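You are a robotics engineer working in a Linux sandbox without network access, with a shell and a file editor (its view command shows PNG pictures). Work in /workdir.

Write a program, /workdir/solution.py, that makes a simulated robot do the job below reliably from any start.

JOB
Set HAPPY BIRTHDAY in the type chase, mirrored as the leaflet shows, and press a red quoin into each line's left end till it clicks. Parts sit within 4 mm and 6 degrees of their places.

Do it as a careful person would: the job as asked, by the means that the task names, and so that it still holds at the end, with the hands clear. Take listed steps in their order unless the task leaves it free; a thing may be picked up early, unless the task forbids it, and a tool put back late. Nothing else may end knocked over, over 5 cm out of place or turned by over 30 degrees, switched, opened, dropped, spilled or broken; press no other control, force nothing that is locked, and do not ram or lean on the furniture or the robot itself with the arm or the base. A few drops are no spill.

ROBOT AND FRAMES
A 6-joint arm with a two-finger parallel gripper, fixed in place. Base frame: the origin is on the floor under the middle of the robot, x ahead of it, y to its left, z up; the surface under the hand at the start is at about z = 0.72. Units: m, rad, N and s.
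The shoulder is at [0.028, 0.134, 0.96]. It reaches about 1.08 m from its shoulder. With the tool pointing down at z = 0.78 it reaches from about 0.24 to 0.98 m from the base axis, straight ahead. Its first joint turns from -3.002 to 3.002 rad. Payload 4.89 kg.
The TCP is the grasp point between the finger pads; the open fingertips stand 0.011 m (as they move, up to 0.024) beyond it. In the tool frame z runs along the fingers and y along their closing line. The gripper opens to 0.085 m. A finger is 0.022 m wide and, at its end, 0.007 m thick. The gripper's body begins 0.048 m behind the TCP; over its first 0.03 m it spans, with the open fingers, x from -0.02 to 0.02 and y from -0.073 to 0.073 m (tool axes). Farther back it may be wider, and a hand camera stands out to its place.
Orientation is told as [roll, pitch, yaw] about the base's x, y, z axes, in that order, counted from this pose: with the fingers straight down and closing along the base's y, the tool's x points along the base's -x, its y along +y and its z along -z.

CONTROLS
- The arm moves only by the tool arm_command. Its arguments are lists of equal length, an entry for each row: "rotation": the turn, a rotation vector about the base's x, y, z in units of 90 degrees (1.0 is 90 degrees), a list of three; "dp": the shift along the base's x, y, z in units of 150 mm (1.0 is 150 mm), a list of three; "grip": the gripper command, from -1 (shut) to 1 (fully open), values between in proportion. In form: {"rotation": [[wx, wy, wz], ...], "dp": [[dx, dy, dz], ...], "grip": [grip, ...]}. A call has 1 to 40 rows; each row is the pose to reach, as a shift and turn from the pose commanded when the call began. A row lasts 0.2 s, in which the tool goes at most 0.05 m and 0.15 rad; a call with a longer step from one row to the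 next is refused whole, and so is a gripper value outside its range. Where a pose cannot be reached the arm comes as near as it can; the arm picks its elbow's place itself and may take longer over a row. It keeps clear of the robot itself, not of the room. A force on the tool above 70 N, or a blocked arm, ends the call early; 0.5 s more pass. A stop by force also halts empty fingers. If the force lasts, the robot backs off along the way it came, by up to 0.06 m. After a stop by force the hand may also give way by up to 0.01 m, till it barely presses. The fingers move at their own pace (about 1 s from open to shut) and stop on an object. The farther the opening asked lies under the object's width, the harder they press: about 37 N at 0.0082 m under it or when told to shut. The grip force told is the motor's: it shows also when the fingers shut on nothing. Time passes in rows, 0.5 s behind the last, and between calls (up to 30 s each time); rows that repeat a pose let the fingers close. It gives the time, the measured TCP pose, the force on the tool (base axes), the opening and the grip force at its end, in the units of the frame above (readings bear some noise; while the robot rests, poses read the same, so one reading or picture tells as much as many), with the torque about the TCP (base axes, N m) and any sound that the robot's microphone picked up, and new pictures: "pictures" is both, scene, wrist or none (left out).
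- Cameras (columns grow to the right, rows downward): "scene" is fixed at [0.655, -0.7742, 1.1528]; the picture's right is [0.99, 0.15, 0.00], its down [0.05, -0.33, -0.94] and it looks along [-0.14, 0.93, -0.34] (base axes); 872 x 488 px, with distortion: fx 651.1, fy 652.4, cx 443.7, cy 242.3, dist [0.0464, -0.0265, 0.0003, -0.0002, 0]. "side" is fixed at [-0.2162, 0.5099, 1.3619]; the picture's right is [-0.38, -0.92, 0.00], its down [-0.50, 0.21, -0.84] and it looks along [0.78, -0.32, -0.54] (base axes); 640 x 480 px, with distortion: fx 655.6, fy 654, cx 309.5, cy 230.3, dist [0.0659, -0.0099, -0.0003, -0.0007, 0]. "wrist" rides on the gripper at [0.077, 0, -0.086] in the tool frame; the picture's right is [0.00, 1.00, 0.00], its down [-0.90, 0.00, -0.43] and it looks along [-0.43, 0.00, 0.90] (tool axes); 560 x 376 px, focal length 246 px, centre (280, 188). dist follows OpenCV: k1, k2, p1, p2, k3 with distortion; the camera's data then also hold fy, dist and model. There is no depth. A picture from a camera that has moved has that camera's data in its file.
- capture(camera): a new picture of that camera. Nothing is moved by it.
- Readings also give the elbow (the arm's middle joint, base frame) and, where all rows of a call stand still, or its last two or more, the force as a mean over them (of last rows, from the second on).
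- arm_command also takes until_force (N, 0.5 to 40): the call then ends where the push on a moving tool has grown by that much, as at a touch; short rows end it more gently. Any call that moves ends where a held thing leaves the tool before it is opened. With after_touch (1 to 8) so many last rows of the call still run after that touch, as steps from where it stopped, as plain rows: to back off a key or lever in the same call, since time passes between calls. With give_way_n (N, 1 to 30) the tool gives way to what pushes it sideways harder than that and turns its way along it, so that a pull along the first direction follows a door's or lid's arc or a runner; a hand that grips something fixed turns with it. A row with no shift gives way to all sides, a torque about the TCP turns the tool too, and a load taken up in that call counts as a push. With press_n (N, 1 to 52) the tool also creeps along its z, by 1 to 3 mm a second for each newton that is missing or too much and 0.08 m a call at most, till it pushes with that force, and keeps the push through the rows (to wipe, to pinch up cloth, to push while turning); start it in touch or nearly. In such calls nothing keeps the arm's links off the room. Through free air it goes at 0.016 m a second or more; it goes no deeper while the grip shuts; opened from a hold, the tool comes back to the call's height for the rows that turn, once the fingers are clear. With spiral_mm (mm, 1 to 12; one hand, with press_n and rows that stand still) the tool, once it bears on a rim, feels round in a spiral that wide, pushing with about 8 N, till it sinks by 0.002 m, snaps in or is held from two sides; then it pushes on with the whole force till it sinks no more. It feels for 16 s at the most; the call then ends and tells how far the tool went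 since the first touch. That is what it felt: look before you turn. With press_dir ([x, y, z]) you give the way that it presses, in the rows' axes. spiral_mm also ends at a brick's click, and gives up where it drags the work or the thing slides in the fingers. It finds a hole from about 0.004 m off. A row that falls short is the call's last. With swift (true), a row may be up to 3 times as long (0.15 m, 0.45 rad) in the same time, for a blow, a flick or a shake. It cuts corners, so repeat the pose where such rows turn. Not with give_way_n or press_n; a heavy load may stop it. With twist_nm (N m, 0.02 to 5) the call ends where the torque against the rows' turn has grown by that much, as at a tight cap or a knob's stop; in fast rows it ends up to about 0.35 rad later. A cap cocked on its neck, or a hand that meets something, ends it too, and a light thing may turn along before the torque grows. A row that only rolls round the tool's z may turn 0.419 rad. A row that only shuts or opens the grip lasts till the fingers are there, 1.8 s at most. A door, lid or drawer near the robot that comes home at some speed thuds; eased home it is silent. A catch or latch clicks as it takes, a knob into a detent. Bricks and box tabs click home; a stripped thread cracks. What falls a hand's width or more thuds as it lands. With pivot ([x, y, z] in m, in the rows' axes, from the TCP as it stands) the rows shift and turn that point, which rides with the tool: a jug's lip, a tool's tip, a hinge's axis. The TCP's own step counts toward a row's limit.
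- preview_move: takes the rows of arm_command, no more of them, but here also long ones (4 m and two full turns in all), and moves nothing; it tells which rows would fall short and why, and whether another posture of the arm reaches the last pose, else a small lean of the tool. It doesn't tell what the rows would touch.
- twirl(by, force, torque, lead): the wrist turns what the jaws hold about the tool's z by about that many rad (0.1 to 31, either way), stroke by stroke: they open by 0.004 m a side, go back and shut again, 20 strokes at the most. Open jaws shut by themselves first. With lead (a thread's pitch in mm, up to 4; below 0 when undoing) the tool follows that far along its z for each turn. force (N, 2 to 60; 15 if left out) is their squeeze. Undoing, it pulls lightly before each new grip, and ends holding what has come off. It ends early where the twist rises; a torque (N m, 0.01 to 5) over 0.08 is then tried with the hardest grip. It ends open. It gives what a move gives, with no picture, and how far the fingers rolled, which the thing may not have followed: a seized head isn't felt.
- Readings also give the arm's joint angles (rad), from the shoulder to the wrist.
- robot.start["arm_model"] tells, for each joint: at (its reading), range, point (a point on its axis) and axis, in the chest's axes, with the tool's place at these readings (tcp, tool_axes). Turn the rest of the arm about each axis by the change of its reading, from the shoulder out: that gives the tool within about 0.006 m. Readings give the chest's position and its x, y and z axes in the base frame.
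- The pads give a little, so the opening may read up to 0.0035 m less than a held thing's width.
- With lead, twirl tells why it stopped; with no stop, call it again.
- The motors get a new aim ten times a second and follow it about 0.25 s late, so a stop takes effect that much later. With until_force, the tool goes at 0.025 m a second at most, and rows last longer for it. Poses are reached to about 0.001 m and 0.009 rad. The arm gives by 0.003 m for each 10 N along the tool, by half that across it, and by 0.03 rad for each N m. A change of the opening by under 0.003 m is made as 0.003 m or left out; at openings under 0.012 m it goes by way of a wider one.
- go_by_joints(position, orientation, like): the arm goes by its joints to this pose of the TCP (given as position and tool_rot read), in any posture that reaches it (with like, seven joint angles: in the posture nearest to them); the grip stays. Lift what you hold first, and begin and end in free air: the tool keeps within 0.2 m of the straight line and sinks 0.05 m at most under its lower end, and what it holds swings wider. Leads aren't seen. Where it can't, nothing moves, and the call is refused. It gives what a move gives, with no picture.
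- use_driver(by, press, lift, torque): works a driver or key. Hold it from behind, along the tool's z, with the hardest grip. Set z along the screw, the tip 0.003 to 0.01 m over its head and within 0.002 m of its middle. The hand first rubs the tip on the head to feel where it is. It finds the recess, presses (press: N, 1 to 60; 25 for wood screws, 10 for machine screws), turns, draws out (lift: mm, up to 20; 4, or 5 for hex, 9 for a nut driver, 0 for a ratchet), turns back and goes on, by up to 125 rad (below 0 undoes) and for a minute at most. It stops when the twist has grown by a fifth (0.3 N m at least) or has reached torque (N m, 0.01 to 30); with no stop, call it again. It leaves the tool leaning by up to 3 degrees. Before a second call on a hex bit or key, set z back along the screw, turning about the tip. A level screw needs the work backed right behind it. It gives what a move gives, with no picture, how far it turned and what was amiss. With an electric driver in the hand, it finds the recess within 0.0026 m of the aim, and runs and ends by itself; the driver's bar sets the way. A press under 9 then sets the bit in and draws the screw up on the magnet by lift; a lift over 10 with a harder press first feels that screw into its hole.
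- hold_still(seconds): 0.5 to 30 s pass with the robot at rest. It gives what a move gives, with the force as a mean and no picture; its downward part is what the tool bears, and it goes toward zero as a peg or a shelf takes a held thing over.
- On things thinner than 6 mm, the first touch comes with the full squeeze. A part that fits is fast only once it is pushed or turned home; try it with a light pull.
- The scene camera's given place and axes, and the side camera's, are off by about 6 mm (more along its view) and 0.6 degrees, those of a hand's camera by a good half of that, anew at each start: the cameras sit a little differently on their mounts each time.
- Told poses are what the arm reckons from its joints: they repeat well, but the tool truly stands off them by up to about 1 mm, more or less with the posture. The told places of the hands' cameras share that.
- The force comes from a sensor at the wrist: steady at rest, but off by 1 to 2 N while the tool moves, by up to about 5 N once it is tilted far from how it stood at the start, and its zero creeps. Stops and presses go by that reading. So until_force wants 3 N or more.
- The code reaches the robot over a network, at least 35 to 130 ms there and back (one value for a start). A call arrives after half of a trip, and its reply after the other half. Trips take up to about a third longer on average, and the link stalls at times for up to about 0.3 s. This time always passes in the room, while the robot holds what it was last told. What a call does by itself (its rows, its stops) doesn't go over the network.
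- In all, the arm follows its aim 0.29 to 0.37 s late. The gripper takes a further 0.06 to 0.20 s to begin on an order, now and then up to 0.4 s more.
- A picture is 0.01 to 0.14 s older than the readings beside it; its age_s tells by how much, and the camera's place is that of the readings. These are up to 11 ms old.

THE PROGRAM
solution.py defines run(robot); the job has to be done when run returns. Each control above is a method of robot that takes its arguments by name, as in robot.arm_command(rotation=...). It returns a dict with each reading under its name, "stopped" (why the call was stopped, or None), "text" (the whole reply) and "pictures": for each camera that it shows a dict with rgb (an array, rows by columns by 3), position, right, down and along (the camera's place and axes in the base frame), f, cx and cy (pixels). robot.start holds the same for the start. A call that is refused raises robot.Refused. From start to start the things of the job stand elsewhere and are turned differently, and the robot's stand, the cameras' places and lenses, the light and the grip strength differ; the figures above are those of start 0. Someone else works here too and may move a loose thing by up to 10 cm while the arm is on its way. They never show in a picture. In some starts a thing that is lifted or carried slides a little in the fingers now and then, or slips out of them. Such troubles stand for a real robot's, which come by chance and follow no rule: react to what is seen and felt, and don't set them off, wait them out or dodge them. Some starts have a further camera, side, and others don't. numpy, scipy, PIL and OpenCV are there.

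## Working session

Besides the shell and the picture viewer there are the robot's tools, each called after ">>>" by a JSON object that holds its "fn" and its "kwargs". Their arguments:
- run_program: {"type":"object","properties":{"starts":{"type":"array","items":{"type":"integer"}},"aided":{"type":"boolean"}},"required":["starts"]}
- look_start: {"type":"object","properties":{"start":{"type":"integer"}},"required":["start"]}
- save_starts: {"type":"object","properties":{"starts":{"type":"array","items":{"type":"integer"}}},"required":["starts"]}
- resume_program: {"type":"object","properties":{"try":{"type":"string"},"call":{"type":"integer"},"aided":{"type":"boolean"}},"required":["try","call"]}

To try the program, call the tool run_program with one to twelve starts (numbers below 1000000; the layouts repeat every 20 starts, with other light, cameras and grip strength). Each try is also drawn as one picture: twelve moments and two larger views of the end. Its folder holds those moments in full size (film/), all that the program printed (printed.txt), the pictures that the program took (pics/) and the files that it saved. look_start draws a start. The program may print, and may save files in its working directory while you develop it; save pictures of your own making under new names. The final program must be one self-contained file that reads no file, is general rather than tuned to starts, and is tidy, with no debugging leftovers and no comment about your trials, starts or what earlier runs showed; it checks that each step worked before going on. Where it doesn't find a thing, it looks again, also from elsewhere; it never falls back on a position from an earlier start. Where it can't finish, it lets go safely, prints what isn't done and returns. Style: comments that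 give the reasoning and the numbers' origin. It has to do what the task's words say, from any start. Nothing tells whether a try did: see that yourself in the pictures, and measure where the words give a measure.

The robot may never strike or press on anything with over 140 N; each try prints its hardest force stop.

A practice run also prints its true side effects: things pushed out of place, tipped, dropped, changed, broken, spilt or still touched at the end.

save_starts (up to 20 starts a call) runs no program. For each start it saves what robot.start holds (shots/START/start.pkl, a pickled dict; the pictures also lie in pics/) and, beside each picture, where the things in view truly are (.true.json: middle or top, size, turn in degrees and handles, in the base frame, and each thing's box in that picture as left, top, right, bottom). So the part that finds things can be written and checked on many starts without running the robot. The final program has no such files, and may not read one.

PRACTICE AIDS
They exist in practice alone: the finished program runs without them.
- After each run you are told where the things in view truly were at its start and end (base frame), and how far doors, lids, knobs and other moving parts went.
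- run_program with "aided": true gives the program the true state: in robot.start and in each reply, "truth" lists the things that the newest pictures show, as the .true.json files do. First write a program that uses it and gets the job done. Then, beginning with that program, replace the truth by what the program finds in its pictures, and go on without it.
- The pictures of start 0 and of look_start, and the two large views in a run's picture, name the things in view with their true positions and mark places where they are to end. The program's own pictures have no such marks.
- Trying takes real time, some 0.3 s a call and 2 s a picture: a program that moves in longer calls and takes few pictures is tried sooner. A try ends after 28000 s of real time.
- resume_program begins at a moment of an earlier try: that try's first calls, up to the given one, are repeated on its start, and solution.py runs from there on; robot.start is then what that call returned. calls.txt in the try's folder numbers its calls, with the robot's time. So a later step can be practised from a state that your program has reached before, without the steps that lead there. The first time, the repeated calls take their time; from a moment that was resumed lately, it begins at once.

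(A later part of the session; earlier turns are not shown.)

```bash
cd /workdir && ls && wc -l src/*.py && cat w/build.sh && cat src/a_head.py src/b_view.py
```

```text
__pycache__
pics
runs
shots
solution.py
src
src_012
src_014
start0
w
  128 src/a_head.py
  101 src/b_view.py
  274 src/c_site.py
  201 src/d_part.py
  253 src/e_find.py
  130 src/f_arm.py
   81 src/g_hold.py
  523 src/h_job.py
 1691 total
cd /workdir; if [ "$1" = final ]; then cat src/*.py > solution.py; elif [ "$1" = stress ]; then cat src/*.py w/dev.py w/stress.py > solution.py; else cat src/*.py w/dev.py > solution.py; fi; python -m py_compile solution.py && wc -l solution.py
"""Set HAPPY BIRTHDAY, mirrored, in the type chase and lock both lines with the red quoins.

The chase is found in the start pictures and then serves as the target that calibrates the hand
camera. The parts are found by laying a drawn model of each over the hand camera's pictures. A part
that is tilted, lies on its side, is hemmed in or is at the edge of the reach is first put down
upright on a free spot. Every part is looked at before it is taken, in the hand, and once it is set.
Units are m, rad and N; a pose is a 4 x 4 matrix in the base frame.
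"""
import functools
import itertools

import cv2
import numpy as np
from scipy.optimize import least_squares
from scipy.spatial.transform import Rotation

# ------------------------------------------------------------------------------------------------
# The kit. Sizes were measured in rectified close-ups, heights by touch.
# Chase frame: origin in the middle of the frame's top, x toward the brass marks (the lines' right
# ends), y toward the upper line. A part's frame: origin in the middle of its underside, y toward
# the letter's head, z out of its face. A set part has the axes of the chase.
# ------------------------------------------------------------------------------------------------
TABLE_GUESS = 0.72              # from the task; only used until the chase has been touched
STAND_RADIUS = 0.21             # takes in the corners of the robot's own stand
BOARD_THICK = 0.009
CHASE_HEIGHT = 0.015
CHASE_HALF = np.array([0.1266, 0.0646])
CHANNEL_DEPTH = 0.010
CHANNEL_END = 0.1115            # the channels run from -x to +x of this
BODY = 0.036                    # every part's size across the line
SHOULDER = 0.020                # height of a block's wooden body
FACE = 0.0233                   # height of a letter's raised face
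WIDTH = {"A": 0.0295, "B": 0.0255, "D": 0.0275, "H": 0.028, "I": 0.013, "P": 0.0243, "R": 0.0262,
         "T": 0.0235, "Y": 0.027, "spacer": 0.0332, "quoin": 0.020}
PLAIN_HEIGHT = {"spacer": 0.0187, "quoin": 0.020}
CHAMFER = {"letter": (0.001, 0.001), "spacer": (0.002, 0.002), "quoin": (0.002, 0.003)}    # round the foot: in, up
QUOIN_TRAVEL = 0.0015           # a quoin stands this far over the channel's floor till it clicks
# The leaflet's steps 2 and 3: each line's y and its parts from the right end leftward.
LINES = ((0.0308, ("spacer", "H", "A", "P", "P", "Y", "spacer")), (-0.0308, tuple("BIRTHDAY")))
# Outlines of the mirrored faces, then of their holes, as x y pairs in mm.
GLYPHS = {
    "A": ("-13.2 -16 -5.4 -16 -4.3 -11.3 4.3 -11.3 5.4 -16 13.2 -16 4.7 16 -4.7 16",
          "-2.7 -4.3 0 7.5 2.7 -4.3"),
    "B": ("11.3 -16 11.3 16 -3.5 16 -7.3 15 -9.7 12.5 -10.7 8.5 -10.2 4.5 -8.8 2 -6.9 0.6 -9.3 -1 "
          "-10.8 -3.5 -11.3 -7.5 -10.5 -11.8 -8 -14.8 -4 -16",
          "3.6 3.4 -1.5 3.4 -3 4.7 -3 7.7 -1.5 9 3.6 9", "3.6 -8.7 -2 -8.7 -3.6 -7.3 -3.6 -4.4 -2 -3 3.6 -3"),
    "D": ("12.2 -16 12.2 16 1 16 -4 15 -8 12.3 -10.8 7.8 -12.2 2.5 -12.2 -2.5 -10.8 -8 -8 -12.4 -4 -15 1 -16",
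          "4.1 -8.4 0.5 -8.2 -2.2 -6.5 -3.8 -2.5 -3.8 2.5 -2.2 6.5 0.5 8.2 4.1 8.4"),
    "H": ("-12.6 -16 -4.4 -16 -4.4 -3.9 4.4 -3.9 4.4 -16 12.6 -16 12.6 16 4.4 16 4.4 3.9 -4.4 3.9 -4.4 16 -12.6 16",),
    "I": ("-5 -16 5 -16 5 16 -5 16",),
    "P": ("10.6 -16 10.6 16 -2.5 16 -6.5 14.7 -9.4 11.3 -10.6 7 -10.6 3.5 -9.4 -1 -6.5 -4.3 -2.5 -5.6 2.8 -5.6 2.8 -16",
          "2.8 1.7 -1 1.7 -2.6 3.3 -2.6 6.8 -1 8.4 2.8 8.4"),
    "R": ("11.6 -16 11.6 16 -3 16 -7 14.8 -9.8 11.5 -10.8 7 -10.2 2.5 -8.7 -0.5 -6.5 -2.5 -11.6 -16 -3.5 -16 "
          "0.7 -4.2 3.8 -4.2 3.8 -16", "3.8 3 -1.3 3 -3 4.5 -3 7.4 -1.3 8.9 3.8 8.9"),
    "T": ("-3.3 -16 3.3 -16 3.3 7.7 10.2 7.7 10.2 16 -10.2 16 -10.2 7.7 -3.3 7.7",),
    "Y": ("-3.6 -16 3.6 -16 3.6 -3.3 11.9 16 4.3 16 0 6.2 -4.3 16 -11.9 16 -3.6 -3.3",),
}
OUTLINES = {kind: [np.array(ring.split(), float).reshape(-1, 2) / 1000 for ring in rings]
            for kind, rings in GLYPHS.items()}

# ------------------------------------------------------------------------------------------------
# Geometry
# ------------------------------------------------------------------------------------------------
UP = np.array([0.0, 0.0, 1.0])
DOWNWARD = np.diag([-1.0, 1.0, -1.0])       # the tool's axes at roll = pitch = yaw = 0
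AXES = np.vstack([np.eye(3), -np.eye(3)])
CORNERS = np.array(list(itertools.product((0, 1), repeat=3)), float)


def pose(position=(0, 0, 0), rotvec=(0, 0, 0)):
    result = np.eye(4)
    result[:3, :3] = Rotation.from_rotvec(rotvec).as_matrix()
    result[:3, 3] = position
    return result


def flat(position, yaw):
    return pose(position, (0, 0, yaw))


def carry(frame, points):
    """Points given in a frame, told in the frame that this one is given in."""
    return np.asarray(points) @ frame[:3, :3].T + frame[:3, 3]


def shifted(frame, shift):
    return pose(shift) @ frame


def turned(frame, rotvec, pivot):
    return pose(pivot, rotvec) @ pose(-np.asarray(pivot)) @ frame


def rotvec_of(matrix):
    return Rotation.from_matrix(matrix[:3, :3]).as_rotvec()


def yaw_of(frame):
    return np.arctan2(frame[1, 0], frame[0, 0])


def wrap(angle, period=2 * np.pi):
    return (angle + period / 2) % period - period / 2


def unit(vector):
    return vector / np.linalg.norm(vector, axis=-1, keepdims=True)


def norm(vector):
    return np.linalg.norm(vector, axis=-1)


def lean_of(direction, start=-UP):
    """The shortest turn that takes `start` to this direction."""
    axis = np.cross(start, direction)
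    return axis * np.arctan2(norm(axis), start @ direction) / max(norm(axis), 1e-9)


def box_points(low, high, spacing):
    steps = [np.linspace(a, b, int(np.ceil((b - a) / spacing)) + 1) for a, b in zip(low, high)]
    return np.stack(np.meshgrid(*steps), -1).reshape(-1, 3)


def box_corners(low, high):
    return np.asarray(low) + CORNERS * np.subtract(high, low)


# ------------------------------------------------------------------------------------------------
# The gripper's shape, in the tool frame
# ------------------------------------------------------------------------------------------------
FULL_OPENING = 0.085
FINGER_HALF = 0.011
CAMERA_PLACE = np.array([0.077, 0, -0.086])


def fingertip(opening):
    """How far the tips stand beyond the TCP: they swing on 57 mm links, from 24 mm shut to 11 open."""
    return np.sqrt(0.05715 ** 2 - (opening / 2 - 0.006) ** 2) - 0.0328


def finger_boxes(opening):
    """Tip, shank and linkage of both fingers, as (low, high) corners."""
    inner, tip = opening / 2, fingertip(opening)
    boxes = []
    for side in (-1, 1):
        for half, outer, start, end in ((FINGER_HALF, inner + 0.0075, tip - 0.018, tip),
                                        (FINGER_HALF, inner + 0.014, tip - 0.038, tip - 0.018),
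                                        (0.015, inner + 0.030, -0.048, tip - 0.034)):
            y = sorted((side * inner, side * outer))
            boxes.append(((-half, y[0], start), (half, y[1], end)))
    return boxes


# ------------------------------------------------------------------------------------------------
# Pictures
# ------------------------------------------------------------------------------------------------
class View:
    """A picture with its camera. For the hand camera, `tool` and `opening` tell where the fingers are."""

    def __init__(self, picture, mount=np.zeros(6), tool=None, opening=FULL_OPENING):
        self.rgb = picture["rgb"].astype(np.float32)
        self.size = np.array(self.rgb.shape[1::-1])
        self.focal = np.array([picture["f"], picture.get("fy", picture["f"])])
        self.centre = np.array([picture["cx"], picture["cy"]]) - 0.5
        self.distortion = picture.get("dist")
        axes = np.array([picture["right"], picture["down"], picture["along"]]).T
        # Counted from the tool's reading, the hand camera's place is in the frame that moves are made in.
        self.told = pose(picture["position"] if tool is None else carry(tool, CAMERA_PLACE), rotvec_of(axes))
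        self.tool, self.opening = tool, opening
        self.remount(mount)

    def remount(self, mount):
        """Apply the calibration: a shift and a turn of the camera in its own axes."""
        self.frame = self.told @ pose(mount[:3], mount[3:])
        self.eye = self.frame[:3, 3]
        self._clear = None

    def project(self, points):
        local = (points - self.eye) @ self.frame[:3, :3]
        plane = local[..., :2] / np.maximum(local[..., 2:], 1e-3)
        if self.distortion is not None:
            r2 = np.minimum((plane ** 2).sum(-1, keepdims=True), 1.0)
            plane = plane * (1 + self.distortion[0] * r2 + self.distortion[1] * r2 ** 2)
        return np.clip(plane * self.focal + self.centre, -5000, 5000)

    def lift(self, pixel, height):
        """The point at this height that a pixel of the hand camera shows."""
        ray = self.frame[:3, :3] @ np.append((pixel - self.centre) / self.focal, 1)
        return self.eye + ray * (height - self.eye[2]) / min(ray[2], -1e-3)

    @property
    def clear(self):
        """1 where the gripper doesn't hide the scene."""
        if self._clear is None:
            mask = np.ones(self.rgb.shape[:2], np.uint8)
            if self.tool is not None:
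                for low, high in finger_boxes(self.opening) + [((-0.022, -0.075, -0.06), (0.022, 0.075, -0.04))]:
                    hull = cv2.convexHull(self.project(carry(self.tool, box_corners(low, high))).astype(np.int32))
                    cv2.fillConvexPoly(mask, hull, 0)
            self._clear = cv2.erode(mask, np.ones((5, 5), np.uint8)).astype(np.float32)
        return self._clear

    def shows(self, points):
        """The share of these points that is in the picture and not behind the gripper."""
        return float(sample(self.clear, self.project(points)[None], 0).mean())


def sample(image, pixels, outside=np.nan):
    pixels = pixels.astype(np.float32)
    return cv2.remap(image, pixels[..., 0], pixels[..., 1], cv2.INTER_LINEAR,
                     borderMode=cv2.BORDER_CONSTANT, borderValue=(outside,) * 4)


def edge_field(image, step):
    """Edges as vectors at twice their direction's angle, so that the contrast's sign drops out.

    The length nears 1 where the image changes by well over `step` from one pixel to the next.
    """
    slope = (cv2.Sobel(image, -1, 1, 0) + 1j * cv2.Sobel(image, -1, 0, 1)) / 8
    field = (slope ** 2).reshape(*image.shape[:2], -1).sum(-1)
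    field /= np.abs(field) + step ** 2
    return np.dstack([field.real, field.imag]).astype(np.float32)


def blur(image, sigma):
    return cv2.GaussianBlur(image, (0, 0), sigma) if sigma > 0 else image
```

```bash
cd /workdir && cat src/e_find.py
```

```text
# ------------------------------------------------------------------------------------------------
# Finding parts. Each view carries the site's evidence for the materials; a guess at a part scores
# the evidence under its drawing.
# ------------------------------------------------------------------------------------------------
RESTS = [pose(rotvec=np.multiply(turn, np.pi / 2))      # face up, on either side, on either end, face down
         for turn in ((0, 0, 0), (0, 1, 0), (0, -1, 0), (1, 0, 0), (-1, 0, 0), (2, 0, 0))]
STILL = np.zeros((1, 3))
MATERIALS, EDGES = (1, 0), (0, 1)                       # weights for a match on these alone
SYMMETRIC = ("H", "I", "spacer", "quoin")               # the same after a half turn


def centred(kind, orientation, middle):
    part = Part(kind, orientation)
    return part.at(shifted(orientation, middle - part.middle))


def lattice(across, upward, step):
    x, z = (np.arange(-round(reach / step), round(reach / step) + 1) * step for reach in (across, upward))
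    return np.array(list(itertools.product(x, x, z)))


def materials_of(part):
    """The channels of the evidence that speak for its body and for its face."""
    return [0, 1] if part.letter else [2, 2] if part.kind == "spacer" else [3, 3]


def match(part, views, shifts=STILL, weights=(1, 1)):
    """The part after the best of these shifts, its score, and the score that a perfect match would have.

    The weights are those of the materials and of the edges.
    """
    # By label: the share of the body's and of the face's material, and a grey that makes each border an edge.
    palette = np.float32([(0, 0, 0)] + [(1, 0, grey) for grey in (3, 3, 1, 2, 1, 2, 3, 3, 3, 3)] + [(0, 1, 4)] * 2)
    scores, full, middle, corners = np.zeros(len(shifts)), 1e-9, part.middle, part.corners
    for view in views:
        pixels = view.project(corners)
        origin = np.floor(pixels.min(0)).astype(int) - 3
        size = np.minimum(np.ceil(pixels.max(0)).astype(int) + 4 - origin, 250)
        drawing = cv2.resize(palette.take(part.draw(view, origin, size, 2), axis=0), tuple(size), interpolation=cv2.INTER_AREA)
        drawing = np.dstack([drawing[..., :2], edge_field(drawing[..., 2], 0.2)])
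        template = drawing * np.repeat(np.float32(weights), 2)
        offsets = view.project(middle + shifts) - view.project(middle)
        margin = min(int(np.abs(offsets).max()) + 1, 100)
        patch = cv2.warpAffine(view.evidence, np.float32(np.c_[np.eye(2), margin - origin]), tuple(size + 2 * margin),
                               flags=cv2.INTER_NEAREST)[..., materials_of(part) + [4, 5]]
        scores += sample(cv2.matchTemplate(patch, template, cv2.TM_CCORR), offsets[None] + margin, 0)[0]
        full += (template * drawing).sum() * view.shows(corners)
    return part.at(shifted(part.frame, shifts[scores.argmax()])), scores.max(), full


def best_views(views, point):
    """The three nearest views that show the space round a point."""
    around = point + box_corners(np.full(3, -0.015), np.full(3, 0.015))
    merit = [view.shows(around) ** 2 / norm(view.eye - point) for view in views]
    return [views[k] for k in np.argsort(merit)[::-1][:3] if merit[k] > 0.5]


def climb(part, views):
    """Turn and shift a guess for as long as that raises its score."""
    shifts = lattice(0.003, 0.003, 0.001)
    part, score, _ = match(part, views, shifts)
    for angle in (0.25, 0.1):
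        for _ in range(4):
            better, high, _ = max((match(moved(part, np.r_[0, 0, 0, angle * axis]), views, shifts) for axis in AXES),
                                  key=lambda found: found[1])
            if high <= score:
                break
            part, score = better, high
    return part, score


def ranked(guesses, views, shifts):
    return [found[0] for found in sorted((match(guess, views, shifts) for guess in guesses), key=lambda found: -found[1])]


def resting(part, site):
    """Whether the part is where something may bear it: the work top, or another part."""
    lowest, floors = part.corners[:, 2].min(), site.floor(part.corners)
    return floors.min() - 0.007 < lowest < floors.max() + FACE + 0.008


def named(part, views, kinds, site):
    """With the part's top and tilt known, let the kinds and their turns compete on the pictures."""
    turns = (0, np.pi / 2) if part.kind == "spacer" else (0, np.pi)
    guesses = [centred(kind, part.frame @ flat((0, 0, 0), turn), part.middle) for kind in kinds for turn in turns
               if (kind in OUTLINES) == part.letter and not (kind in SYMMETRIC and turn == np.pi)]
    guesses = [guess.at(shifted(guess.frame, (part.corners[:, 2].max() - guess.corners[:, 2].max()) * UP))
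               for guess in guesses]
    guesses = [guess for guess in guesses if resting(guess, site)] or guesses
    rivals = ranked(guesses, views, lattice(0.003, 0 if part.upright else 0.003, 0.001))
    rivals = [fit_part(guess, views, FREE, (1.5, 1.2, 0)) for guess in rivals[:4]
              if part.letter or guess.kind == rivals[0].kind]
    return rivals[np.argmin(misfits(rivals, views))]


def facing(part, views, kinds, site):
    """The letter, or the same turned over. A fit takes any colours, so it is the ink that tells where the face is."""
    def ink(guess):
        return match(guess, views, STILL, MATERIALS)[1]

    if not part.letter or part.upright and ink(part) > 0.7 * within_reach(part, views):
        return part
    over = centred(part.kind, part.frame @ RESTS[-1], part.middle)
    return max(part, named(over, views, kinds, site), key=ink)


def identify(point, views, kinds):
    """The kind and pose of the part near a point that two or more views show."""
    def all_round(kind, rest, step):
        return [centred(kind, flat((0, 0, 0), yaw) @ rest, point)
                for yaw in np.radians(np.arange(0, 180 if kind in SYMMETRIC and rest[2, 2] > 0.9 else 360, step))]

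    def best_of(guesses, across, upward):
        climbed = [climb(guess, views) for guess in ranked(guesses, views[:2], lattice(across, upward, 0.0015))[:3]]
        return max(climbed, key=lambda found: found[1])

    face_up = [guess for kind in kinds for guess in all_round(kind, RESTS[0], 15)]
    part, score = best_of(face_up, 0.009, 0.006)
    if match(part, views, STILL, MATERIALS)[1] < 0.7 * within_reach(part, views):
        # A block that hides its face shows little but its width: the narrowest and the widest stand for all.
        letters = sorted(set(kinds) & set(OUTLINES), key=WIDTH.get)
        stand_ins = sorted(set(letters[:1] + letters[-1:]) | set(kinds) - set(letters))
        lying = [guess for kind in stand_ins for rest in RESTS[1:] for guess in all_round(kind, rest, 12)]
        stacked = [guess.at(shifted(guess.frame, 0.02 * UP)) for guess in face_up]
        other, high = best_of(lying + stacked, 0.018, 0.009)
        part = other if high > score else part
    return part


def within_reach(part, views):
    """The score that the part would have if every pixel of it were of the likeliest material there."""
    return sum((np.maximum(view.evidence[..., :4].max(-1), 0) * covered([part], view)).sum() for view in views)


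def right_way_up(part, views, site):
    """A plain part looks nearly alike in several poses. Close pictures tell them apart by the chamfer round its foot."""
    if part.letter:
        return part
    turns = np.arange(0, 2 * np.pi, np.pi if part.kind == "spacer" else np.pi / 2)
    poses = sorted((centred(part.kind, part.frame @ pose(rotvec=(0, turn, 0)), part.middle) for turn in turns),
                   key=lambda guess: guess.tilt)
    if poses[0].tilt > 0.01 or not close_to(views, part) or site.over_chase(part.middle):
        return poses[0]
    poses = [fit_part(guess, views, SLIDING, (1.2, 0, 0)) for guess in poses]
    # Red minus green shows a quoin's outline and leaves out its shadow. Its true pose costs a quarter less than the next.
    costs = misfits(poses, views, lambda error: (error ** 2).sum(1) + 9 * (error[:, 0] - error[:, 1]) ** 2)
    return poses[costs.argmin() if costs.min() < 0.9 * costs[0] else 0]


def close_to(views, part):
    return norm(views[1].eye - part.middle) < 0.25


def levelled(part, views, site):
    """If the part lies about flat, the same part fitted as lying just so. Only an edge can tilt it a little."""
    lean = lean_of(UP, part.frame[:3, :3] @ part.upper_axis)
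    level = moved(part, np.r_[0, 0, 0, lean])
    floors = site.floor(level.middle + 0.75 * (level.corners - level.middle))
    drop = min(floors - level.corners[:, 2].min(), key=abs)
    if norm(lean) > (0.1 if np.ptp(floors) else 0.2) or abs(drop) > 0.005:
        return part
    return fit_part(level.at(shifted(level.frame, drop * UP)), views, SLIDING, (1.2, 0, 0))


def plausible(part, views):
    """Whether every view shows the part's edges there, and its materials account for most of what is seen."""
    edges, materials = (np.array([match(part, [view], STILL, weights)[1:] for view in views]) for weights in (EDGES, MATERIALS))
    score, area = materials.sum(0)
    # Parts show over half of their drawn edges; shadows and the table's rim under a third in some view.
    return ((edges[:, 0] > 0.2 * edges[:, 1]).all() and edges[:, 0].sum() > 0.4 * edges[:, 1].sum()
            and score > 0.6 * within_reach(part, views) - 0.15 * area)


def discount(parts, view):
    """Take the colours that these parts explain out of the evidence. What lies on top of them remains."""
    drawn = np.zeros(view.evidence.shape[:2] + (4,), np.uint8)
    for part in parts:
        labels = part.draw(view, np.zeros(2), view.size, 1)
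        body, face = materials_of(part)
        drawn[..., body] |= (labels > 0) & (labels < GLYPH_WALL)
        drawn[..., face] |= labels >= GLYPH_WALL
    explained = (view.evidence[..., :4] * cv2.dilate(drawn, np.ones((3, 3), np.uint8))).max(-1, keepdims=True)
    view.evidence[..., :4] = np.maximum(view.evidence[..., :4] - np.maximum(explained, 0), -1)


def detect(site, views, fixed, guesses, missing, centre, radius):
    """The loose parts. Within the circle, guesses are tried on the views and new parts are sought."""
    def weigh():
        for view in views:
            view.evidence = site.evidence(view)
            discount(fixed, view)

    def blank(parts):
        for view in views:
            view.evidence = view.evidence * (1 - covered(parts, view))[..., None]

    def settle(guess, near):
        part = facing(named(fit_part(guess, near, FREE), near, kinds, site), near, kinds, site)
        part = right_way_up(levelled(part, near, site), near, site)
        part.seen_closely = close_to(near, part)
        apart = (all(norm(part.middle - other.middle) > 0.012 for other in fixed + found)
                 and site.look_up(site.foreign, part.corners, 1).mean() < 0.6)
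        return [part] if apart and resting(part, site) and plausible(part, near) else []

    def confirm(guess, near):
        seen = settle(guess, near)
        if any(norm(part.middle - guess.middle) > 0.005 or abs(part.tilt - guess.tilt) > 0.3 for part in seen):
            seen += settle(identify(guess.middle, near, kinds), near)       # the guess was off and may have misled the fit
        part = max(seen, key=lambda part: match(part, near)[1], default=None)
        # A distant look that agrees with an earlier close one adds nothing to it.
        return guess if part and guess.seen_closely > part.seen_closely and norm(part.middle - guess.middle) < 0.003 else part

    def seek(points):
        for point in points:
            near = best_views(views, point)
            new = settle(identify(point, near, kinds), near) if len(near) > 1 else []
            found.extend(new)
            blank(new)

    kinds, found = sorted(set(missing)), []
    weigh()
    for guess in guesses:
        near = best_views(views, guess.middle)
        if len(near) < 2 or norm((guess.middle - centre)[:2]) > radius:
            found.append(guess)
        elif match(guess, near, lattice(0.004, 0, 0.002))[1] > 0:
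            found.extend(filter(None, [confirm(guess, near)]))
    blank(found + fixed)
    seek(glimpses(site, views, centre, radius, site.board_z + 0.01, 2, 0.015))
    if len(found) < len(missing):       # what has slipped over the chase may lie on the set type
        weigh()
        blank(found)
        seek(point for point in glimpses(site, views, centre, radius, site.chase[2, 3] + 0.025, 2, 0.015)
             if any(norm(point - part.middle) < 0.04 for part in fixed))
    return found


def glimpses(site, views, centre, radius, height, least, apart):
    """Points in the circle where evidence heaps up in at least so many views, the strongest at the time first."""
    wanted = norm((site.grid - centre)[..., :2]) < radius
    # The leaflet shows parts too, and the floor may have the colour of wood.
    opens = [site.in_the_open(view, height) for view in views]
    for _ in range(40):
        plans = [site.plan(view, np.maximum(view.evidence[..., :4].max(-1), 0), height) * open_ for view, open_ in zip(views, opens)]
        counts = np.isfinite(plans).sum(0)
        heap = blur((np.nansum(plans, 0) / np.maximum(counts, least)).astype(np.float32), 0.008 / site.CELL) * wanted * (counts >= least)
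        if heap.max() < 0.1:        # a part heaps up 0.3 to 1, one that hides its face on the board 0.15
            return
        point = np.append(site.grid[np.unravel_index(heap.argmax(), heap.shape)][:2], height)
        wanted &= norm((site.grid - point)[..., :2]) > apart
        yield point
```

```bash
cd /workdir && cat src/c_site.py src/d_part.py
```

```text
# ------------------------------------------------------------------------------------------------
# The chase
# ------------------------------------------------------------------------------------------------
def yellowness(rgb):
    return (rgb[..., 0] - rgb[..., 2]) / (rgb.sum(-1) + 30)


def spot_chase(view, centre, radius, cell):
    """The best match for a grey rectangle in a ring of wood: a score from 0 to 1, and its pose."""
    steps = np.arange(-int(radius / cell), int(radius / cell) + 1) * cell
    grid = np.stack(np.broadcast_arrays(steps[None], steps[:, None], 0.0), -1)
    wood = np.clip(yellowness(view.rgb) / 0.12, 0, 1)       # the board reads about 0.12, steel below 0
    best = (-np.inf, None)
    for yaw in np.radians(np.arange(0, 180, 3)):
        points = carry(flat(centre, yaw), grid)
        plan = sample(wood, view.project(points), 0.5)

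        def mean(x, y, width, depth):
            boxed = cv2.blur(plan, (round(width / cell), round(depth / cell)))
            return np.roll(boxed, (-round(y / cell), -round(x / cell)), (0, 1))

        quarters = list(itertools.product((-1, 1), repeat=2))
        ring = [mean(0.145 * x, 0, 0.02, 0.12) for x in (-1, 1)]
        ring += [mean(0.06 * x, 0.082 * y, 0.12, 0.02) for x, y in quarters]
        inner = [mean(0.06 * x, 0.03 * y, 0.12, 0.06) for x, y in quarters]
        score = (np.min(ring, 0) + np.mean(ring, 0) - np.max(inner, 0) - np.mean(inner, 0)) / 2
        peak = np.unravel_index(score.argmax(), score.shape)
        if score[peak] > best[0]:
            best = (score[peak], flat(points[peak], yaw))
    return best


def chase_rim():
    """Points along the outer edge of the chase's top, and the outward direction at each."""
    points, outward = [], []
    for axis, side in itertools.product((0, 1), (-1, 1)):
        for share in np.linspace(-0.93, 0.93, 28 if axis else 14):
            points.append(np.append(CHASE_HALF * ((share, side) if axis else (side, share)), 0))
            outward.append(side * np.eye(3)[axis])
    return np.array(points), np.array(outward)


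RIM, RIM_OUTWARD = chase_rim()


def find_rim(view, chase, reach, clear):
    """Where steel turns to wood within `reach` px of the rim: which points, their pixels and normals."""
    points, outward = carry(chase, RIM), RIM_OUTWARD @ chase[:3, :3].T
    pixels = view.project(points)
    along = unit(view.project(points + 1e-4 * np.cross(UP, outward)) - pixels + 1e-9)
    across = along[:, ::-1] * [1, -1]
    across *= np.sign(((view.project(points + 1e-4 * outward) - pixels) * across).sum(1, keepdims=True))
    offsets = np.arange(-reach - 1, reach + 1.1, 0.25)
    lines = pixels[:, None] + offsets[:, None] * across[:, None]
    profile = np.mean([sample(view.rgb[..., 0] - view.rgb[..., 2], lines + k * along[:, None], 0)
                       for k in range(-2, 3)], 0)
    rise = profile[:, 8:] - profile[:, :-8]
    weight = np.maximum(rise - 0.5 * rise.max(1, keepdims=True), 0) + 1e-9
    found = pixels + across * ((weight * offsets[4:-4]).sum(1) / weight.sum(1))[:, None]
    # An outer wall that faces the camera mirrors the board and makes the edge vague.
    usable = (rise.max(1) > 15) & (sample(clear, lines, 0).min(1) > 0.99) & (((view.eye - points) * outward).sum(1) < 0)
    return usable, found[usable], across[usable]


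def fit_chase(views, chase, mount=None, reaches=(14, 8, 4, 2.5, 2.5), doubt=0.01, parts=()):
    """Fit the chase's place to its rim and, if a mount is given, the camera's mount along with it.

    Gives the chase, the mount and the number of rim points per picture that fit within 1 px.
    """
    clears = [view.clear * (1 - covered(parts, view)) for view in views]
    # Pulls toward the first guess, as weak as the doubt in it is large, settle what the pictures leave
    # open. The task puts the mount's error at about 4 mm and 0.006 rad; a rim point scatters by 0.3 px.
    spread = np.array([doubt, doubt, 3 * doubt] + ([] if mount is None else [0.004] * 3 + [0.006] * 3))
    values = np.zeros(3) if mount is None else np.r_[0, 0, 0, mount]

    def apply(values):
        if mount is not None:
            for view in views:
                view.remount(values[3:])
        return chase @ flat((values[0], values[1], 0), values[2])

    def errors(values):
        points = carry(apply(values), RIM)
        return np.concatenate([((view.project(points[usable]) - found) * across).sum(1)
                               for view, (usable, found, across) in zip(views, rims)] + [0.3 * values / spread])

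    for reach in reaches:
        current = apply(values)
        rims = [find_rim(view, current, reach, clear) for view, clear in zip(views, clears)]
        values = least_squares(errors, values, loss="soft_l1", f_scale=0.3, x_scale=1e-3).x
    support = (np.abs(errors(values)[:-len(values)]) < 1).sum() / len(views)
    return apply(values), values[3:], support


def facing_marks(chase, views):
    """The chase's pose with x toward the end that bears the two brass triangles."""
    def brass(side):
        marks = carry(chase, [(side * 0.1195, y, 0) for y, _ in LINES])
        return np.mean([sample(yellowness(view.rgb), view.project(marks)[None], 0).mean()
                        for view in views if view.shows(marks) > 0.99] or [0])

    return chase if brass(1) > brass(-1) else chase @ flat((0, 0, 0), np.pi)


# ------------------------------------------------------------------------------------------------
# Colours
# ------------------------------------------------------------------------------------------------
# Means and spreads of (redness, yellowness, lightness) in log units. They are counted from the
# board's colour, which cancels the light and the camera's cast. Taken from labelled pictures.
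COLOURS = {
    "board": (((0, 0.005, -0.03), (0.018, 0.045, 0.15)), ((0, 0.06, -0.33), (0.022, 0.055, 0.18))),
    "table": (((-0.24, -0.10, -0.27), (0.04, 0.035, 0.2)), ((-0.26, -0.08, -0.8), (0.06, 0.06, 0.35))),
    "steel": (((0.01, -0.27, -0.4), (0.03, 0.05, 0.5)),),
    "wall": (((-0.03, 0.08, -0.9), (0.08, 0.14, 0.35)),),           # the board's and the chase's sides
    "other": (((0.01, -0.17, -0.3), (0.03, 0.04, 0.5)), ((-0.23, 0.44, -0.35), (0.06, 0.1, 0.3))),
    "ink": (((0.11, -0.32, -0.85), (0.055, 0.07, 0.4)), ((0.06, -0.1, -1.5), (0.08, 0.15, 0.35))),
    "lit wood": (((-0.01, 0.07, -0.1), (0.028, 0.075, 0.25)),),
    "dim wood": (((0, 0.25, -0.58), (0.045, 0.075, 0.24)),),
    "spacer": (((0.17, -0.07, -0.58), (0.04, 0.1, 0.25)), ((0.16, 0.19, -1.35), (0.06, 0.08, 0.3))),
    "quoin": (((0.68, -0.12, -0.6), (0.22, 0.17, 0.45)),),
}


def shades(rgb):
    logs = np.log(blur(rgb, 0.7) + 12)
    return logs @ np.array([[1, 0, 1 / 3], [-1.55, 1, 1 / 3], [0.55, -1, 1 / 3]], np.float32)


def clipped(rgb):
    """Where the light is too bright for the camera. On wood it is red that runs over first."""
    return blur(rgb[..., 0], 0.7) > 245


def likelihood(shade, name):
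    """The density of a colour class, with wide tails for noise and mixed pixels."""
    return np.mean([(1 + (((shade - np.float32(mean)) / np.float32(spread)) ** 2).sum(-1) / 8) ** -5.5 / np.prod(spread)
                    for mean, spread in COLOURS[name]], 0).astype(np.float32)


# ------------------------------------------------------------------------------------------------
# The work top
# ------------------------------------------------------------------------------------------------
class Site:
    """What stays put: the chase, the board, and a map of other things such as the leaflet."""
    CELL = 0.003
    EXTENT = (0.63, 0.51)       # half the map's size, about the chase

    def __init__(self, chase, views):
        self.frame = self.chase = chase
        self.board_z = chase[2, 3] - CHASE_HEIGHT
        self.table_z = self.board_z - BOARD_THICK
        x, y = (np.arange(-extent, extent, self.CELL) for extent in self.EXTENT)
        self.grid = carry(chase, np.stack(np.broadcast_arrays(x[None], y[:, None], 0.0), -1))
        self.behind = np.broadcast_to(y[:, None], self.grid.shape[:2])
        ring = carry(chase, RIM + 0.022 * RIM_OUTWARD - CHASE_HEIGHT * UP)
        tones = np.vstack([sample(self.masked(view, np.dstack([shades(view.rgb), clipped(view.rgb)])), view.project(ring)[None])[0]
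                           for view in views])
        sound = tones[:, 3] == 0
        self.white = np.nanmedian(tones[sound] if sound.sum() > 20 else tones, 0)[:3]       # the board's colour
        self.bare = np.zeros(self.behind.shape, bool)
        # Till the pictures tell better, the leaflet may stand anywhere from 0.15 m behind the chase's middle.
        self.board, self.board_half = shifted(chase, -CHASE_HEIGHT * UP), np.array(self.EXTENT)
        self.raise_obstacles((self.behind > 0.15).astype(np.uint8), np.zeros(self.behind.shape, np.uint8))

    @staticmethod
    def masked(view, image):
        return np.where(view.clear.reshape(view.clear.shape + (1,) * (image.ndim - 2)) > 0, image, np.nan).astype(np.float32)

    def shade(self, view):
        """The picture's colours, counted from the board's. Clipped red is taken to be at least as red as that."""
        shade = shades(view.rgb) - self.white
        shade[..., 0] = np.where(clipped(view.rgb), np.maximum(shade[..., 0], 0), shade[..., 0])
        return shade

    def plan(self, view, image, height):
        """An image as it lies on the map at this height; NaN where the view doesn't show it."""
        return sample(self.masked(view, image), view.project(self.grid * [1, 1, 0] + height * UP))

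    def in_the_open(self, view, height):
        """For each cell at this height, whether the view has the table or the board behind it."""
        cells = self.grid * [1, 1, 0] + height * UP
        behind = view.eye + (cells - view.eye) * (view.eye[2] - self.table_z) / (view.eye[2] - height)
        return (self.foreign == 0) & (self.look_up(self.foreign, behind, 1) == 0)

    def look_up(self, chart, points, outside):
        cells = ((points - self.frame[:3, 3]) @ self.frame[:3, :2] + self.EXTENT) / self.CELL
        return sample(chart, cells.reshape(-1, *cells.shape[-2:]), outside).reshape(points.shape[:-1])

    def square(self, size):
        return np.ones((round(size / self.CELL) | 1,) * 2, np.uint8)

    def chart(self, views):
        """Find the board's outline, and take all that is neither board nor table for an obstacle."""
        seen = {"board": [], "table": [], "cloth": []}
        for view in views:
            shade = self.shade(view)
            rest = likelihood(shade, "dim wood") + likelihood(shade, "other") + 5
            seen["board"].append(self.plan(view, likelihood(shade, "board") > rest, self.board_z))
            seen["table"].append(self.plan(view, likelihood(shade, "table") > rest, self.table_z))
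            seen["cloth"].append(self.plan(view, (shade[..., 0] < -0.12) & (shade[..., 1] > 0.25), self.table_z + 0.015))
        votes = {name: np.nansum(plans, 0) / np.maximum(np.isfinite(plans).sum(0), 1) for name, plans in seen.items()}
        under_chase = outside_by(self.frame, CHASE_HALF + 0.012, self.grid) < 0
        wood = cv2.morphologyEx(((votes["board"] > 0.45) | under_chase).astype(np.uint8), cv2.MORPH_OPEN, self.square(0.027))
        pieces = cv2.connectedComponents(wood)[1]
        points = self.grid[pieces == pieces[under_chase][0]][:, :2]
        middle, size, angle = cv2.minAreaRect(points.astype(np.float32))
        self.board = flat((*middle, self.board_z), np.radians(angle))
        self.board_half = np.array(size) / 2

        self.bare |= (np.nan_to_num(seen["table"]).max(0) > 0.7) | (self.off_board(self.grid) < 0.004)
        self.bare &= (outside_by(self.frame, self.EXTENT, self.grid) < -0.06) & (norm(self.grid[..., :2]) > STAND_RADIUS)
        # What is thinner than 60 mm is a loose part; those are kept clear of by their models.
        foreign = cv2.morphologyEx((~self.bare).astype(np.uint8), cv2.MORPH_OPEN, self.square(0.06))
        cloth = cv2.morphologyEx((votes["cloth"] > 0.4).astype(np.uint8), cv2.MORPH_CLOSE, self.square(0.09))
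        self.raise_obstacles(foreign, cv2.dilate(cloth, self.square(0.03)))

    def raise_obstacles(self, foreign, cloth):
        """The folded cloth is 25 mm high and the tray 55. The leaflet leans back, rising 1.9 mm in each."""
        inward = cv2.distanceTransform(foreign * (1 - cloth) * (self.behind > 0.1), cv2.DIST_L2, 5) * self.CELL
        rise = np.where(cloth > 0, 0.025, np.clip(1.9 * inward, 0.055, 0.28))
        self.foreign, self.heights = foreign, (self.table_z + foreign * rise).astype(np.float32)

    def off_board(self, points):
        return outside_by(self.board, self.board_half, points)

    def over_chase(self, points):
        return outside_by(self.chase, CHASE_HALF, points) < 0

    def floor(self, points):
        """The height of the table, the board or the chase under these points; their edges count 2 mm wider."""
        x, y = np.abs((points - self.chase[:3, 3]) @ self.chase[:3, :2]).T
        in_channel = (x < CHANNEL_END - 0.002) & (np.abs(y - LINES[0][0]) < BODY / 2 - 0.002)
        return np.where(outside_by(self.chase, CHASE_HALF, points) < 0.002, self.chase[2, 3] - CHANNEL_DEPTH * in_channel,
                        np.where(self.off_board(points) < 0.002, self.board_z, self.table_z))

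    def ground(self, points):
        return np.maximum(self.floor(points), self.look_up(self.heights, points, self.table_z))

    def evidence(self, view):
        """For each pixel, from -1 to 1: how much likelier wood, ink, spacer and quoin are than what lies behind.

        The last two channels hold the edges, which are all that tells a block's lit side from the board.
        """
        def region(frame, half, z, grow):
            mask = np.zeros(view.rgb.shape[:2], np.uint8)
            corners = np.array([(1, 1), (-1, 1), (-1, -1), (1, -1), (1, 1)]) * (half + grow)
            edge = np.linspace(corners[:-1], corners[1:], 20, axis=1).reshape(-1, 2)
            points = carry(frame, np.c_[edge, np.full(len(edge), z)])
            points = points[(points - view.eye) @ view.frame[:3, 2] > 0.03]
            if len(points) > 2:
                cv2.fillConvexPoly(mask, cv2.convexHull(view.project(points).astype(np.int32)), 1)
            return mask.astype(np.float32)

        shade = self.shade(view)
        board, board_core = (region(self.board, self.board_half, 0, grow) for grow in (0.005, -0.005))
        steel, steel_core = (region(self.chase, CHASE_HALF, 0, grow) for grow in (0.002, -0.002))
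        walls = np.maximum(np.maximum(board, region(self.board, self.board_half, -BOARD_THICK, 0.005)) - board_core,
                           np.maximum(steel, region(self.chase, CHASE_HALF, -CHASE_HEIGHT, 0.003)) - steel_core)
        behind = (board * (1 - steel_core) * likelihood(shade, "board") + steel * likelihood(shade, "steel")
                  + (1 - board_core) * (likelihood(shade, "table") + 0.2 * likelihood(shade, "other"))
                  + walls * likelihood(shade, "wall"))
        floor = 3       # the density of colours that fit no class
        # A block's lit top may look just like the board, so that colour hardly speaks against it.
        wood = np.max([likelihood(shade, "lit wood"), likelihood(shade, "dim wood"), 0.8 * likelihood(shade, "board")], 0)
        materials = np.dstack([wood] + [likelihood(shade, name) for name in ("ink", "spacer", "quoin")])
        odds = np.clip(np.log((materials + floor) / (behind[..., None] + floor)) / 3, -1, 1)
        return np.dstack([odds, edge_field(shade, 0.035)]) * view.clear[..., None]      # the grain stays under 0.02


def outside_by(frame, half, points):
    """How far points lie outside a rectangle, seen from above; below 0 within it."""
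    return (np.abs((points - frame[:3, 3]) @ frame[:3, :2]) - half).max(-1)


# ------------------------------------------------------------------------------------------------
# Parts: a drawn model, fitted to pictures
# ------------------------------------------------------------------------------------------------
# Labels in a drawing: 0 is the background, then come the body's underside, its top, its four sides, the
# four chamfers round its foot, and the letter.
FACETS = ([[0, 1, 2, 3], [8, 9, 10, 11]]
          + [[ring + k, ring + (k + 1) % 4, ring + 4 + (k + 1) % 4, ring + 4 + k] for ring in (4, 0) for k in range(4)])
GLYPH_WALL, GLYPH_FACE = 11, 12
FINE = 4                            # drawings are made this much finer than the picture


@functools.lru_cache(maxsize=None)
def body_shape(kind, sunk):
    """The corners of a part's body in three rings from the foot up, and each facet's plane."""
    inset, rise = CHAMFER.get(kind, CHAMFER["letter"])
    square = np.array([(1, -1), (1, 1), (-1, 1), (-1, -1)])
    half = np.array([WIDTH[kind], BODY]) / 2
    rings = ((inset, 0), (0, rise), (0, PLAIN_HEIGHT.get(kind, SHOULDER)))
    corners = np.vstack([np.c_[square * (half - less), np.full(4, z)] for less, z in rings])
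    facets = corners[FACETS]
    normals = np.cross(facets[:, 1] - facets[:, 0], facets[:, 2] - facets[:, 0])
    normals[0] *= -1
    return np.maximum(corners, (-1, -1, sunk)), normals, (normals * facets[:, 0]).sum(1)


class Part:
    def __init__(self, kind, frame, sunk=0):
        """`sunk` is how much of its height a channel hides."""
        self.kind, self.frame, self.sunk = kind, frame, sunk
        self.letter = kind in OUTLINES
        self.width = WIDTH[kind]
        body = PLAIN_HEIGHT.get(kind, SHOULDER)
        self.low = np.array([-self.width / 2, -BODY / 2, 0])
        self.high = np.array([self.width / 2, BODY / 2, body])
        self.height = FACE if self.letter else body
        self.seen_closely = False

    def at(self, frame):
        return Part(self.kind, frame, self.sunk)

    @property
    def middle(self):
        return carry(self.frame, (self.low + self.high) / 2)

    @property
    def corners(self):
        return carry(self.frame, box_corners(self.low, (*self.high[:2], self.height)))

    @property
    def tilt(self):
        return np.arccos(np.clip(self.frame[2, 2], -1, 1))

    @property
    def upper_axis(self):
        """The one of its own six directions that points up most."""
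        return AXES[(AXES @ self.frame[2, :3]).argmax()]

    @property
    def upright(self):
        return self.upper_axis[2] > 0.5

    def draw(self, view, origin, size, fine=FINE):
        """The labels of what the camera sees of the part, in a window of its picture."""
        canvas = np.zeros((size[1] * fine, size[0] * fine), np.uint8)
        eye = (view.eye - self.frame[:3, 3]) @ self.frame[:3, :3]

        def pixels(points):         # with four bits behind the point, as OpenCV takes them
            return np.rint(((view.project(carry(self.frame, points)) - origin + 0.5) * fine - 0.5) * 16).astype(np.int32)

        def draw_body():
            corners, normals, offsets = body_shape(self.kind, self.sunk)
            corners = pixels(corners)
            for k in np.flatnonzero(normals @ eye > offsets):
                if k < 6 or not self.sunk:
                    cv2.fillConvexPoly(canvas, corners[FACETS[k]], int(k) + 1, shift=4)

        def draw_glyph():           # its walls as a stack of slices
            rings = OUTLINES[self.kind]
            ends = np.cumsum([len(ring) for ring in rings])[:-1]
            outline = np.vstack(rings)
            foot, face = (pixels(np.c_[outline, np.full(len(outline), z)]) for z in (SHOULDER, FACE))
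            for share in np.linspace(0, 1, 5):
                label = GLYPH_FACE if share == 1 and eye[2] > FACE else GLYPH_WALL
                cv2.fillPoly(canvas, np.split((foot + share * (face - foot)).astype(np.int32), ends), label, shift=4)

        if self.letter and eye[2] <= SHOULDER:
            draw_glyph()
        draw_body()
        if self.letter and eye[2] > SHOULDER:
            draw_glyph()
        return canvas

    def window(self, view, margin):
        """Origin and size of the picture's window round the part, or None if little of it is in view."""
        pixels = view.project(self.corners)
        origin = np.maximum(np.floor(pixels.min(0)) - margin, 0).astype(int)
        size = np.minimum(np.ceil(pixels.max(0)) + margin, view.size).astype(int) - origin
        return (origin, size) if size.min() > 2 * margin else None


def crop(image, origin, size):
    return image[origin[1]:origin[1] + size[1], origin[0]:origin[0] + size[0]]


class Overlay:
    """A part's drawing laid over one picture, in the colours that suit the picture best.

    Light, glare and colour cast vary, so each side's colour is solved for, and the background is
    continued inward from around the part. Only the places of the edges say where the part is.
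    Rival guesses widen the area, so that all are judged on the same pixels.
    """
    LENS_BLUR = 0.8     # px

    def __init__(self, part, view, window, smoothing, rivals=()):
        self.view, self.window = view, window
        self.sigma = np.hypot(self.LENS_BLUR, smoothing)
        raw = crop(view.rgb, *window)
        clear = crop(view.clear, *window)
        self.seen = blur(raw * clear[..., None], smoothing) / (blur(clear, smoothing)[..., None] + 1e-6)
        canvas = part.draw(view, *window)
        labels = [k for k in range(1, GLYPH_FACE + 1) if (canvas == k).any()]
        cover = np.stack([self.shrink((canvas == k).astype(np.float32), 0) for k in labels or [1]], -1)
        inside = cover.sum(-1) > 0.02
        for rival in rivals:
            inside |= rival.draw(view, *window, 1) > 0
        around = clear * (1 - cv2.dilate(inside.astype(np.float32), np.ones((3, 3), np.uint8)))
        self.background = ((blur(raw * around[..., None], 2) + 1e-3 * blur(raw * around[..., None], 8))
                           / (blur(around, 2) + 1e-3 * blur(around, 8) + 1e-9)[..., None])
        reach = 2 * int(self.sigma + 2) + 1
        self.used = (cv2.dilate(inside.astype(np.uint8), np.ones((reach, reach), np.uint8)) * clear) > 0
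        cover = blur(cover, self.sigma).reshape(cover.shape)[self.used].astype(float)
        target = self.seen[self.used] - (1 - cover.sum(1, keepdims=True)) * self.background[self.used]
        mean = raw[inside].mean(0) if inside.any() else np.zeros(3)
        colours = mean + np.linalg.solve(cover.T @ cover + 2 * np.eye(cover.shape[1]),
                                         cover.T @ (target - cover.sum(1, keepdims=True) * mean))
        self.palette = np.tile(np.append(mean, 1), (GLYPH_FACE + 1, 1)).astype(np.float32)
        self.palette[labels or [1], :3] = colours
        self.palette[0] = 0
        self.error = target - cover @ colours

    def shrink(self, fine, sigma):
        return blur(cv2.resize(fine, tuple(self.window[1]), interpolation=cv2.INTER_AREA), sigma)

    def paint(self, part):
        painted = self.shrink(self.palette.take(part.draw(self.view, *self.window), axis=0), self.sigma)[self.used]
        return painted[:, :3] + (1 - painted[:, 3:]) * self.background[self.used]


def moved(part, step):
    """The part after a shift and a turn about its middle, given as six numbers in the base's axes."""
    return part.at(shifted(turned(part.frame, step[3:], part.middle), step[:3]))


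SLIDING = np.eye(6)[[0, 1, 5]]      # the ways in which a part that lies flat can move
FREE = np.eye(6)


def fit_step(part, views, probes, smoothing):
    """One Gauss-Newton step, in multiples of the probes. Pixels that are off by much more than 25 levels count less."""
    normal, gradient = np.zeros((len(probes),) * 2), np.zeros(len(probes))
    for view in views:
        window = part.window(view, 8)
        if window is None:
            continue
        overlay = Overlay(part, view, window, smoothing)
        slopes = np.array([(overlay.paint(moved(part, probe)) - overlay.paint(moved(part, -probe))) / 2
                           for probe in probes]).reshape(len(probes), -1)
        weights = np.repeat(1 / (1 + (norm(overlay.error) / 25) ** 2), 3)
        normal += (slopes * weights) @ slopes.T
        gradient += (slopes * weights) @ overlay.error.ravel()
    step = np.linalg.solve(normal + (1e-3 * np.trace(normal) / len(normal) + 1) * np.eye(len(normal)), gradient)
    return np.clip(1.5 * step, -10, 10)     # solving for the colours soaks up part of every error, so steps come out short


def fit_part(part, views, freedoms, smoothings=(2.5, 2.5, 1.2, 1.2, 0, 0)):
    """Fit the drawing to the pictures, from blurred to sharp. A stage is repeated while the part still moves much."""
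    probes = freedoms * np.repeat([0.0005, 0.0005 / 0.015], 3)      # each moves the edges by about 0.5 mm
    for smoothing in smoothings:
        for _ in range(3):
            step = fit_step(part, views, probes, smoothing)
            part = moved(part, step @ probes)
            if np.abs(step).max() < 1:
                break
    return part


def misfits(rivals, views, cost=lambda error: np.minimum(norm(error), 60)):
    """How far each of these guesses at one part is from the pictures: the mean cost of a pixel's error."""
    windows = [(view, rivals[0].window(view, 14)) for view in views]
    return np.array([np.concatenate([cost(Overlay(part, view, window, 0, rivals).error) for view, window in windows
                                     if window is not None] + [[60]]).mean() for part in rivals])


def covered(parts, view):
    """1 where the picture shows one of these parts."""
    mask = np.zeros(view.rgb.shape[:2], np.uint8)
    for part in parts:
        mask |= part.draw(view, np.zeros(2), view.size, 1)
    return cv2.dilate((mask > 0).astype(np.float32), np.ones((5, 5), np.uint8))
```

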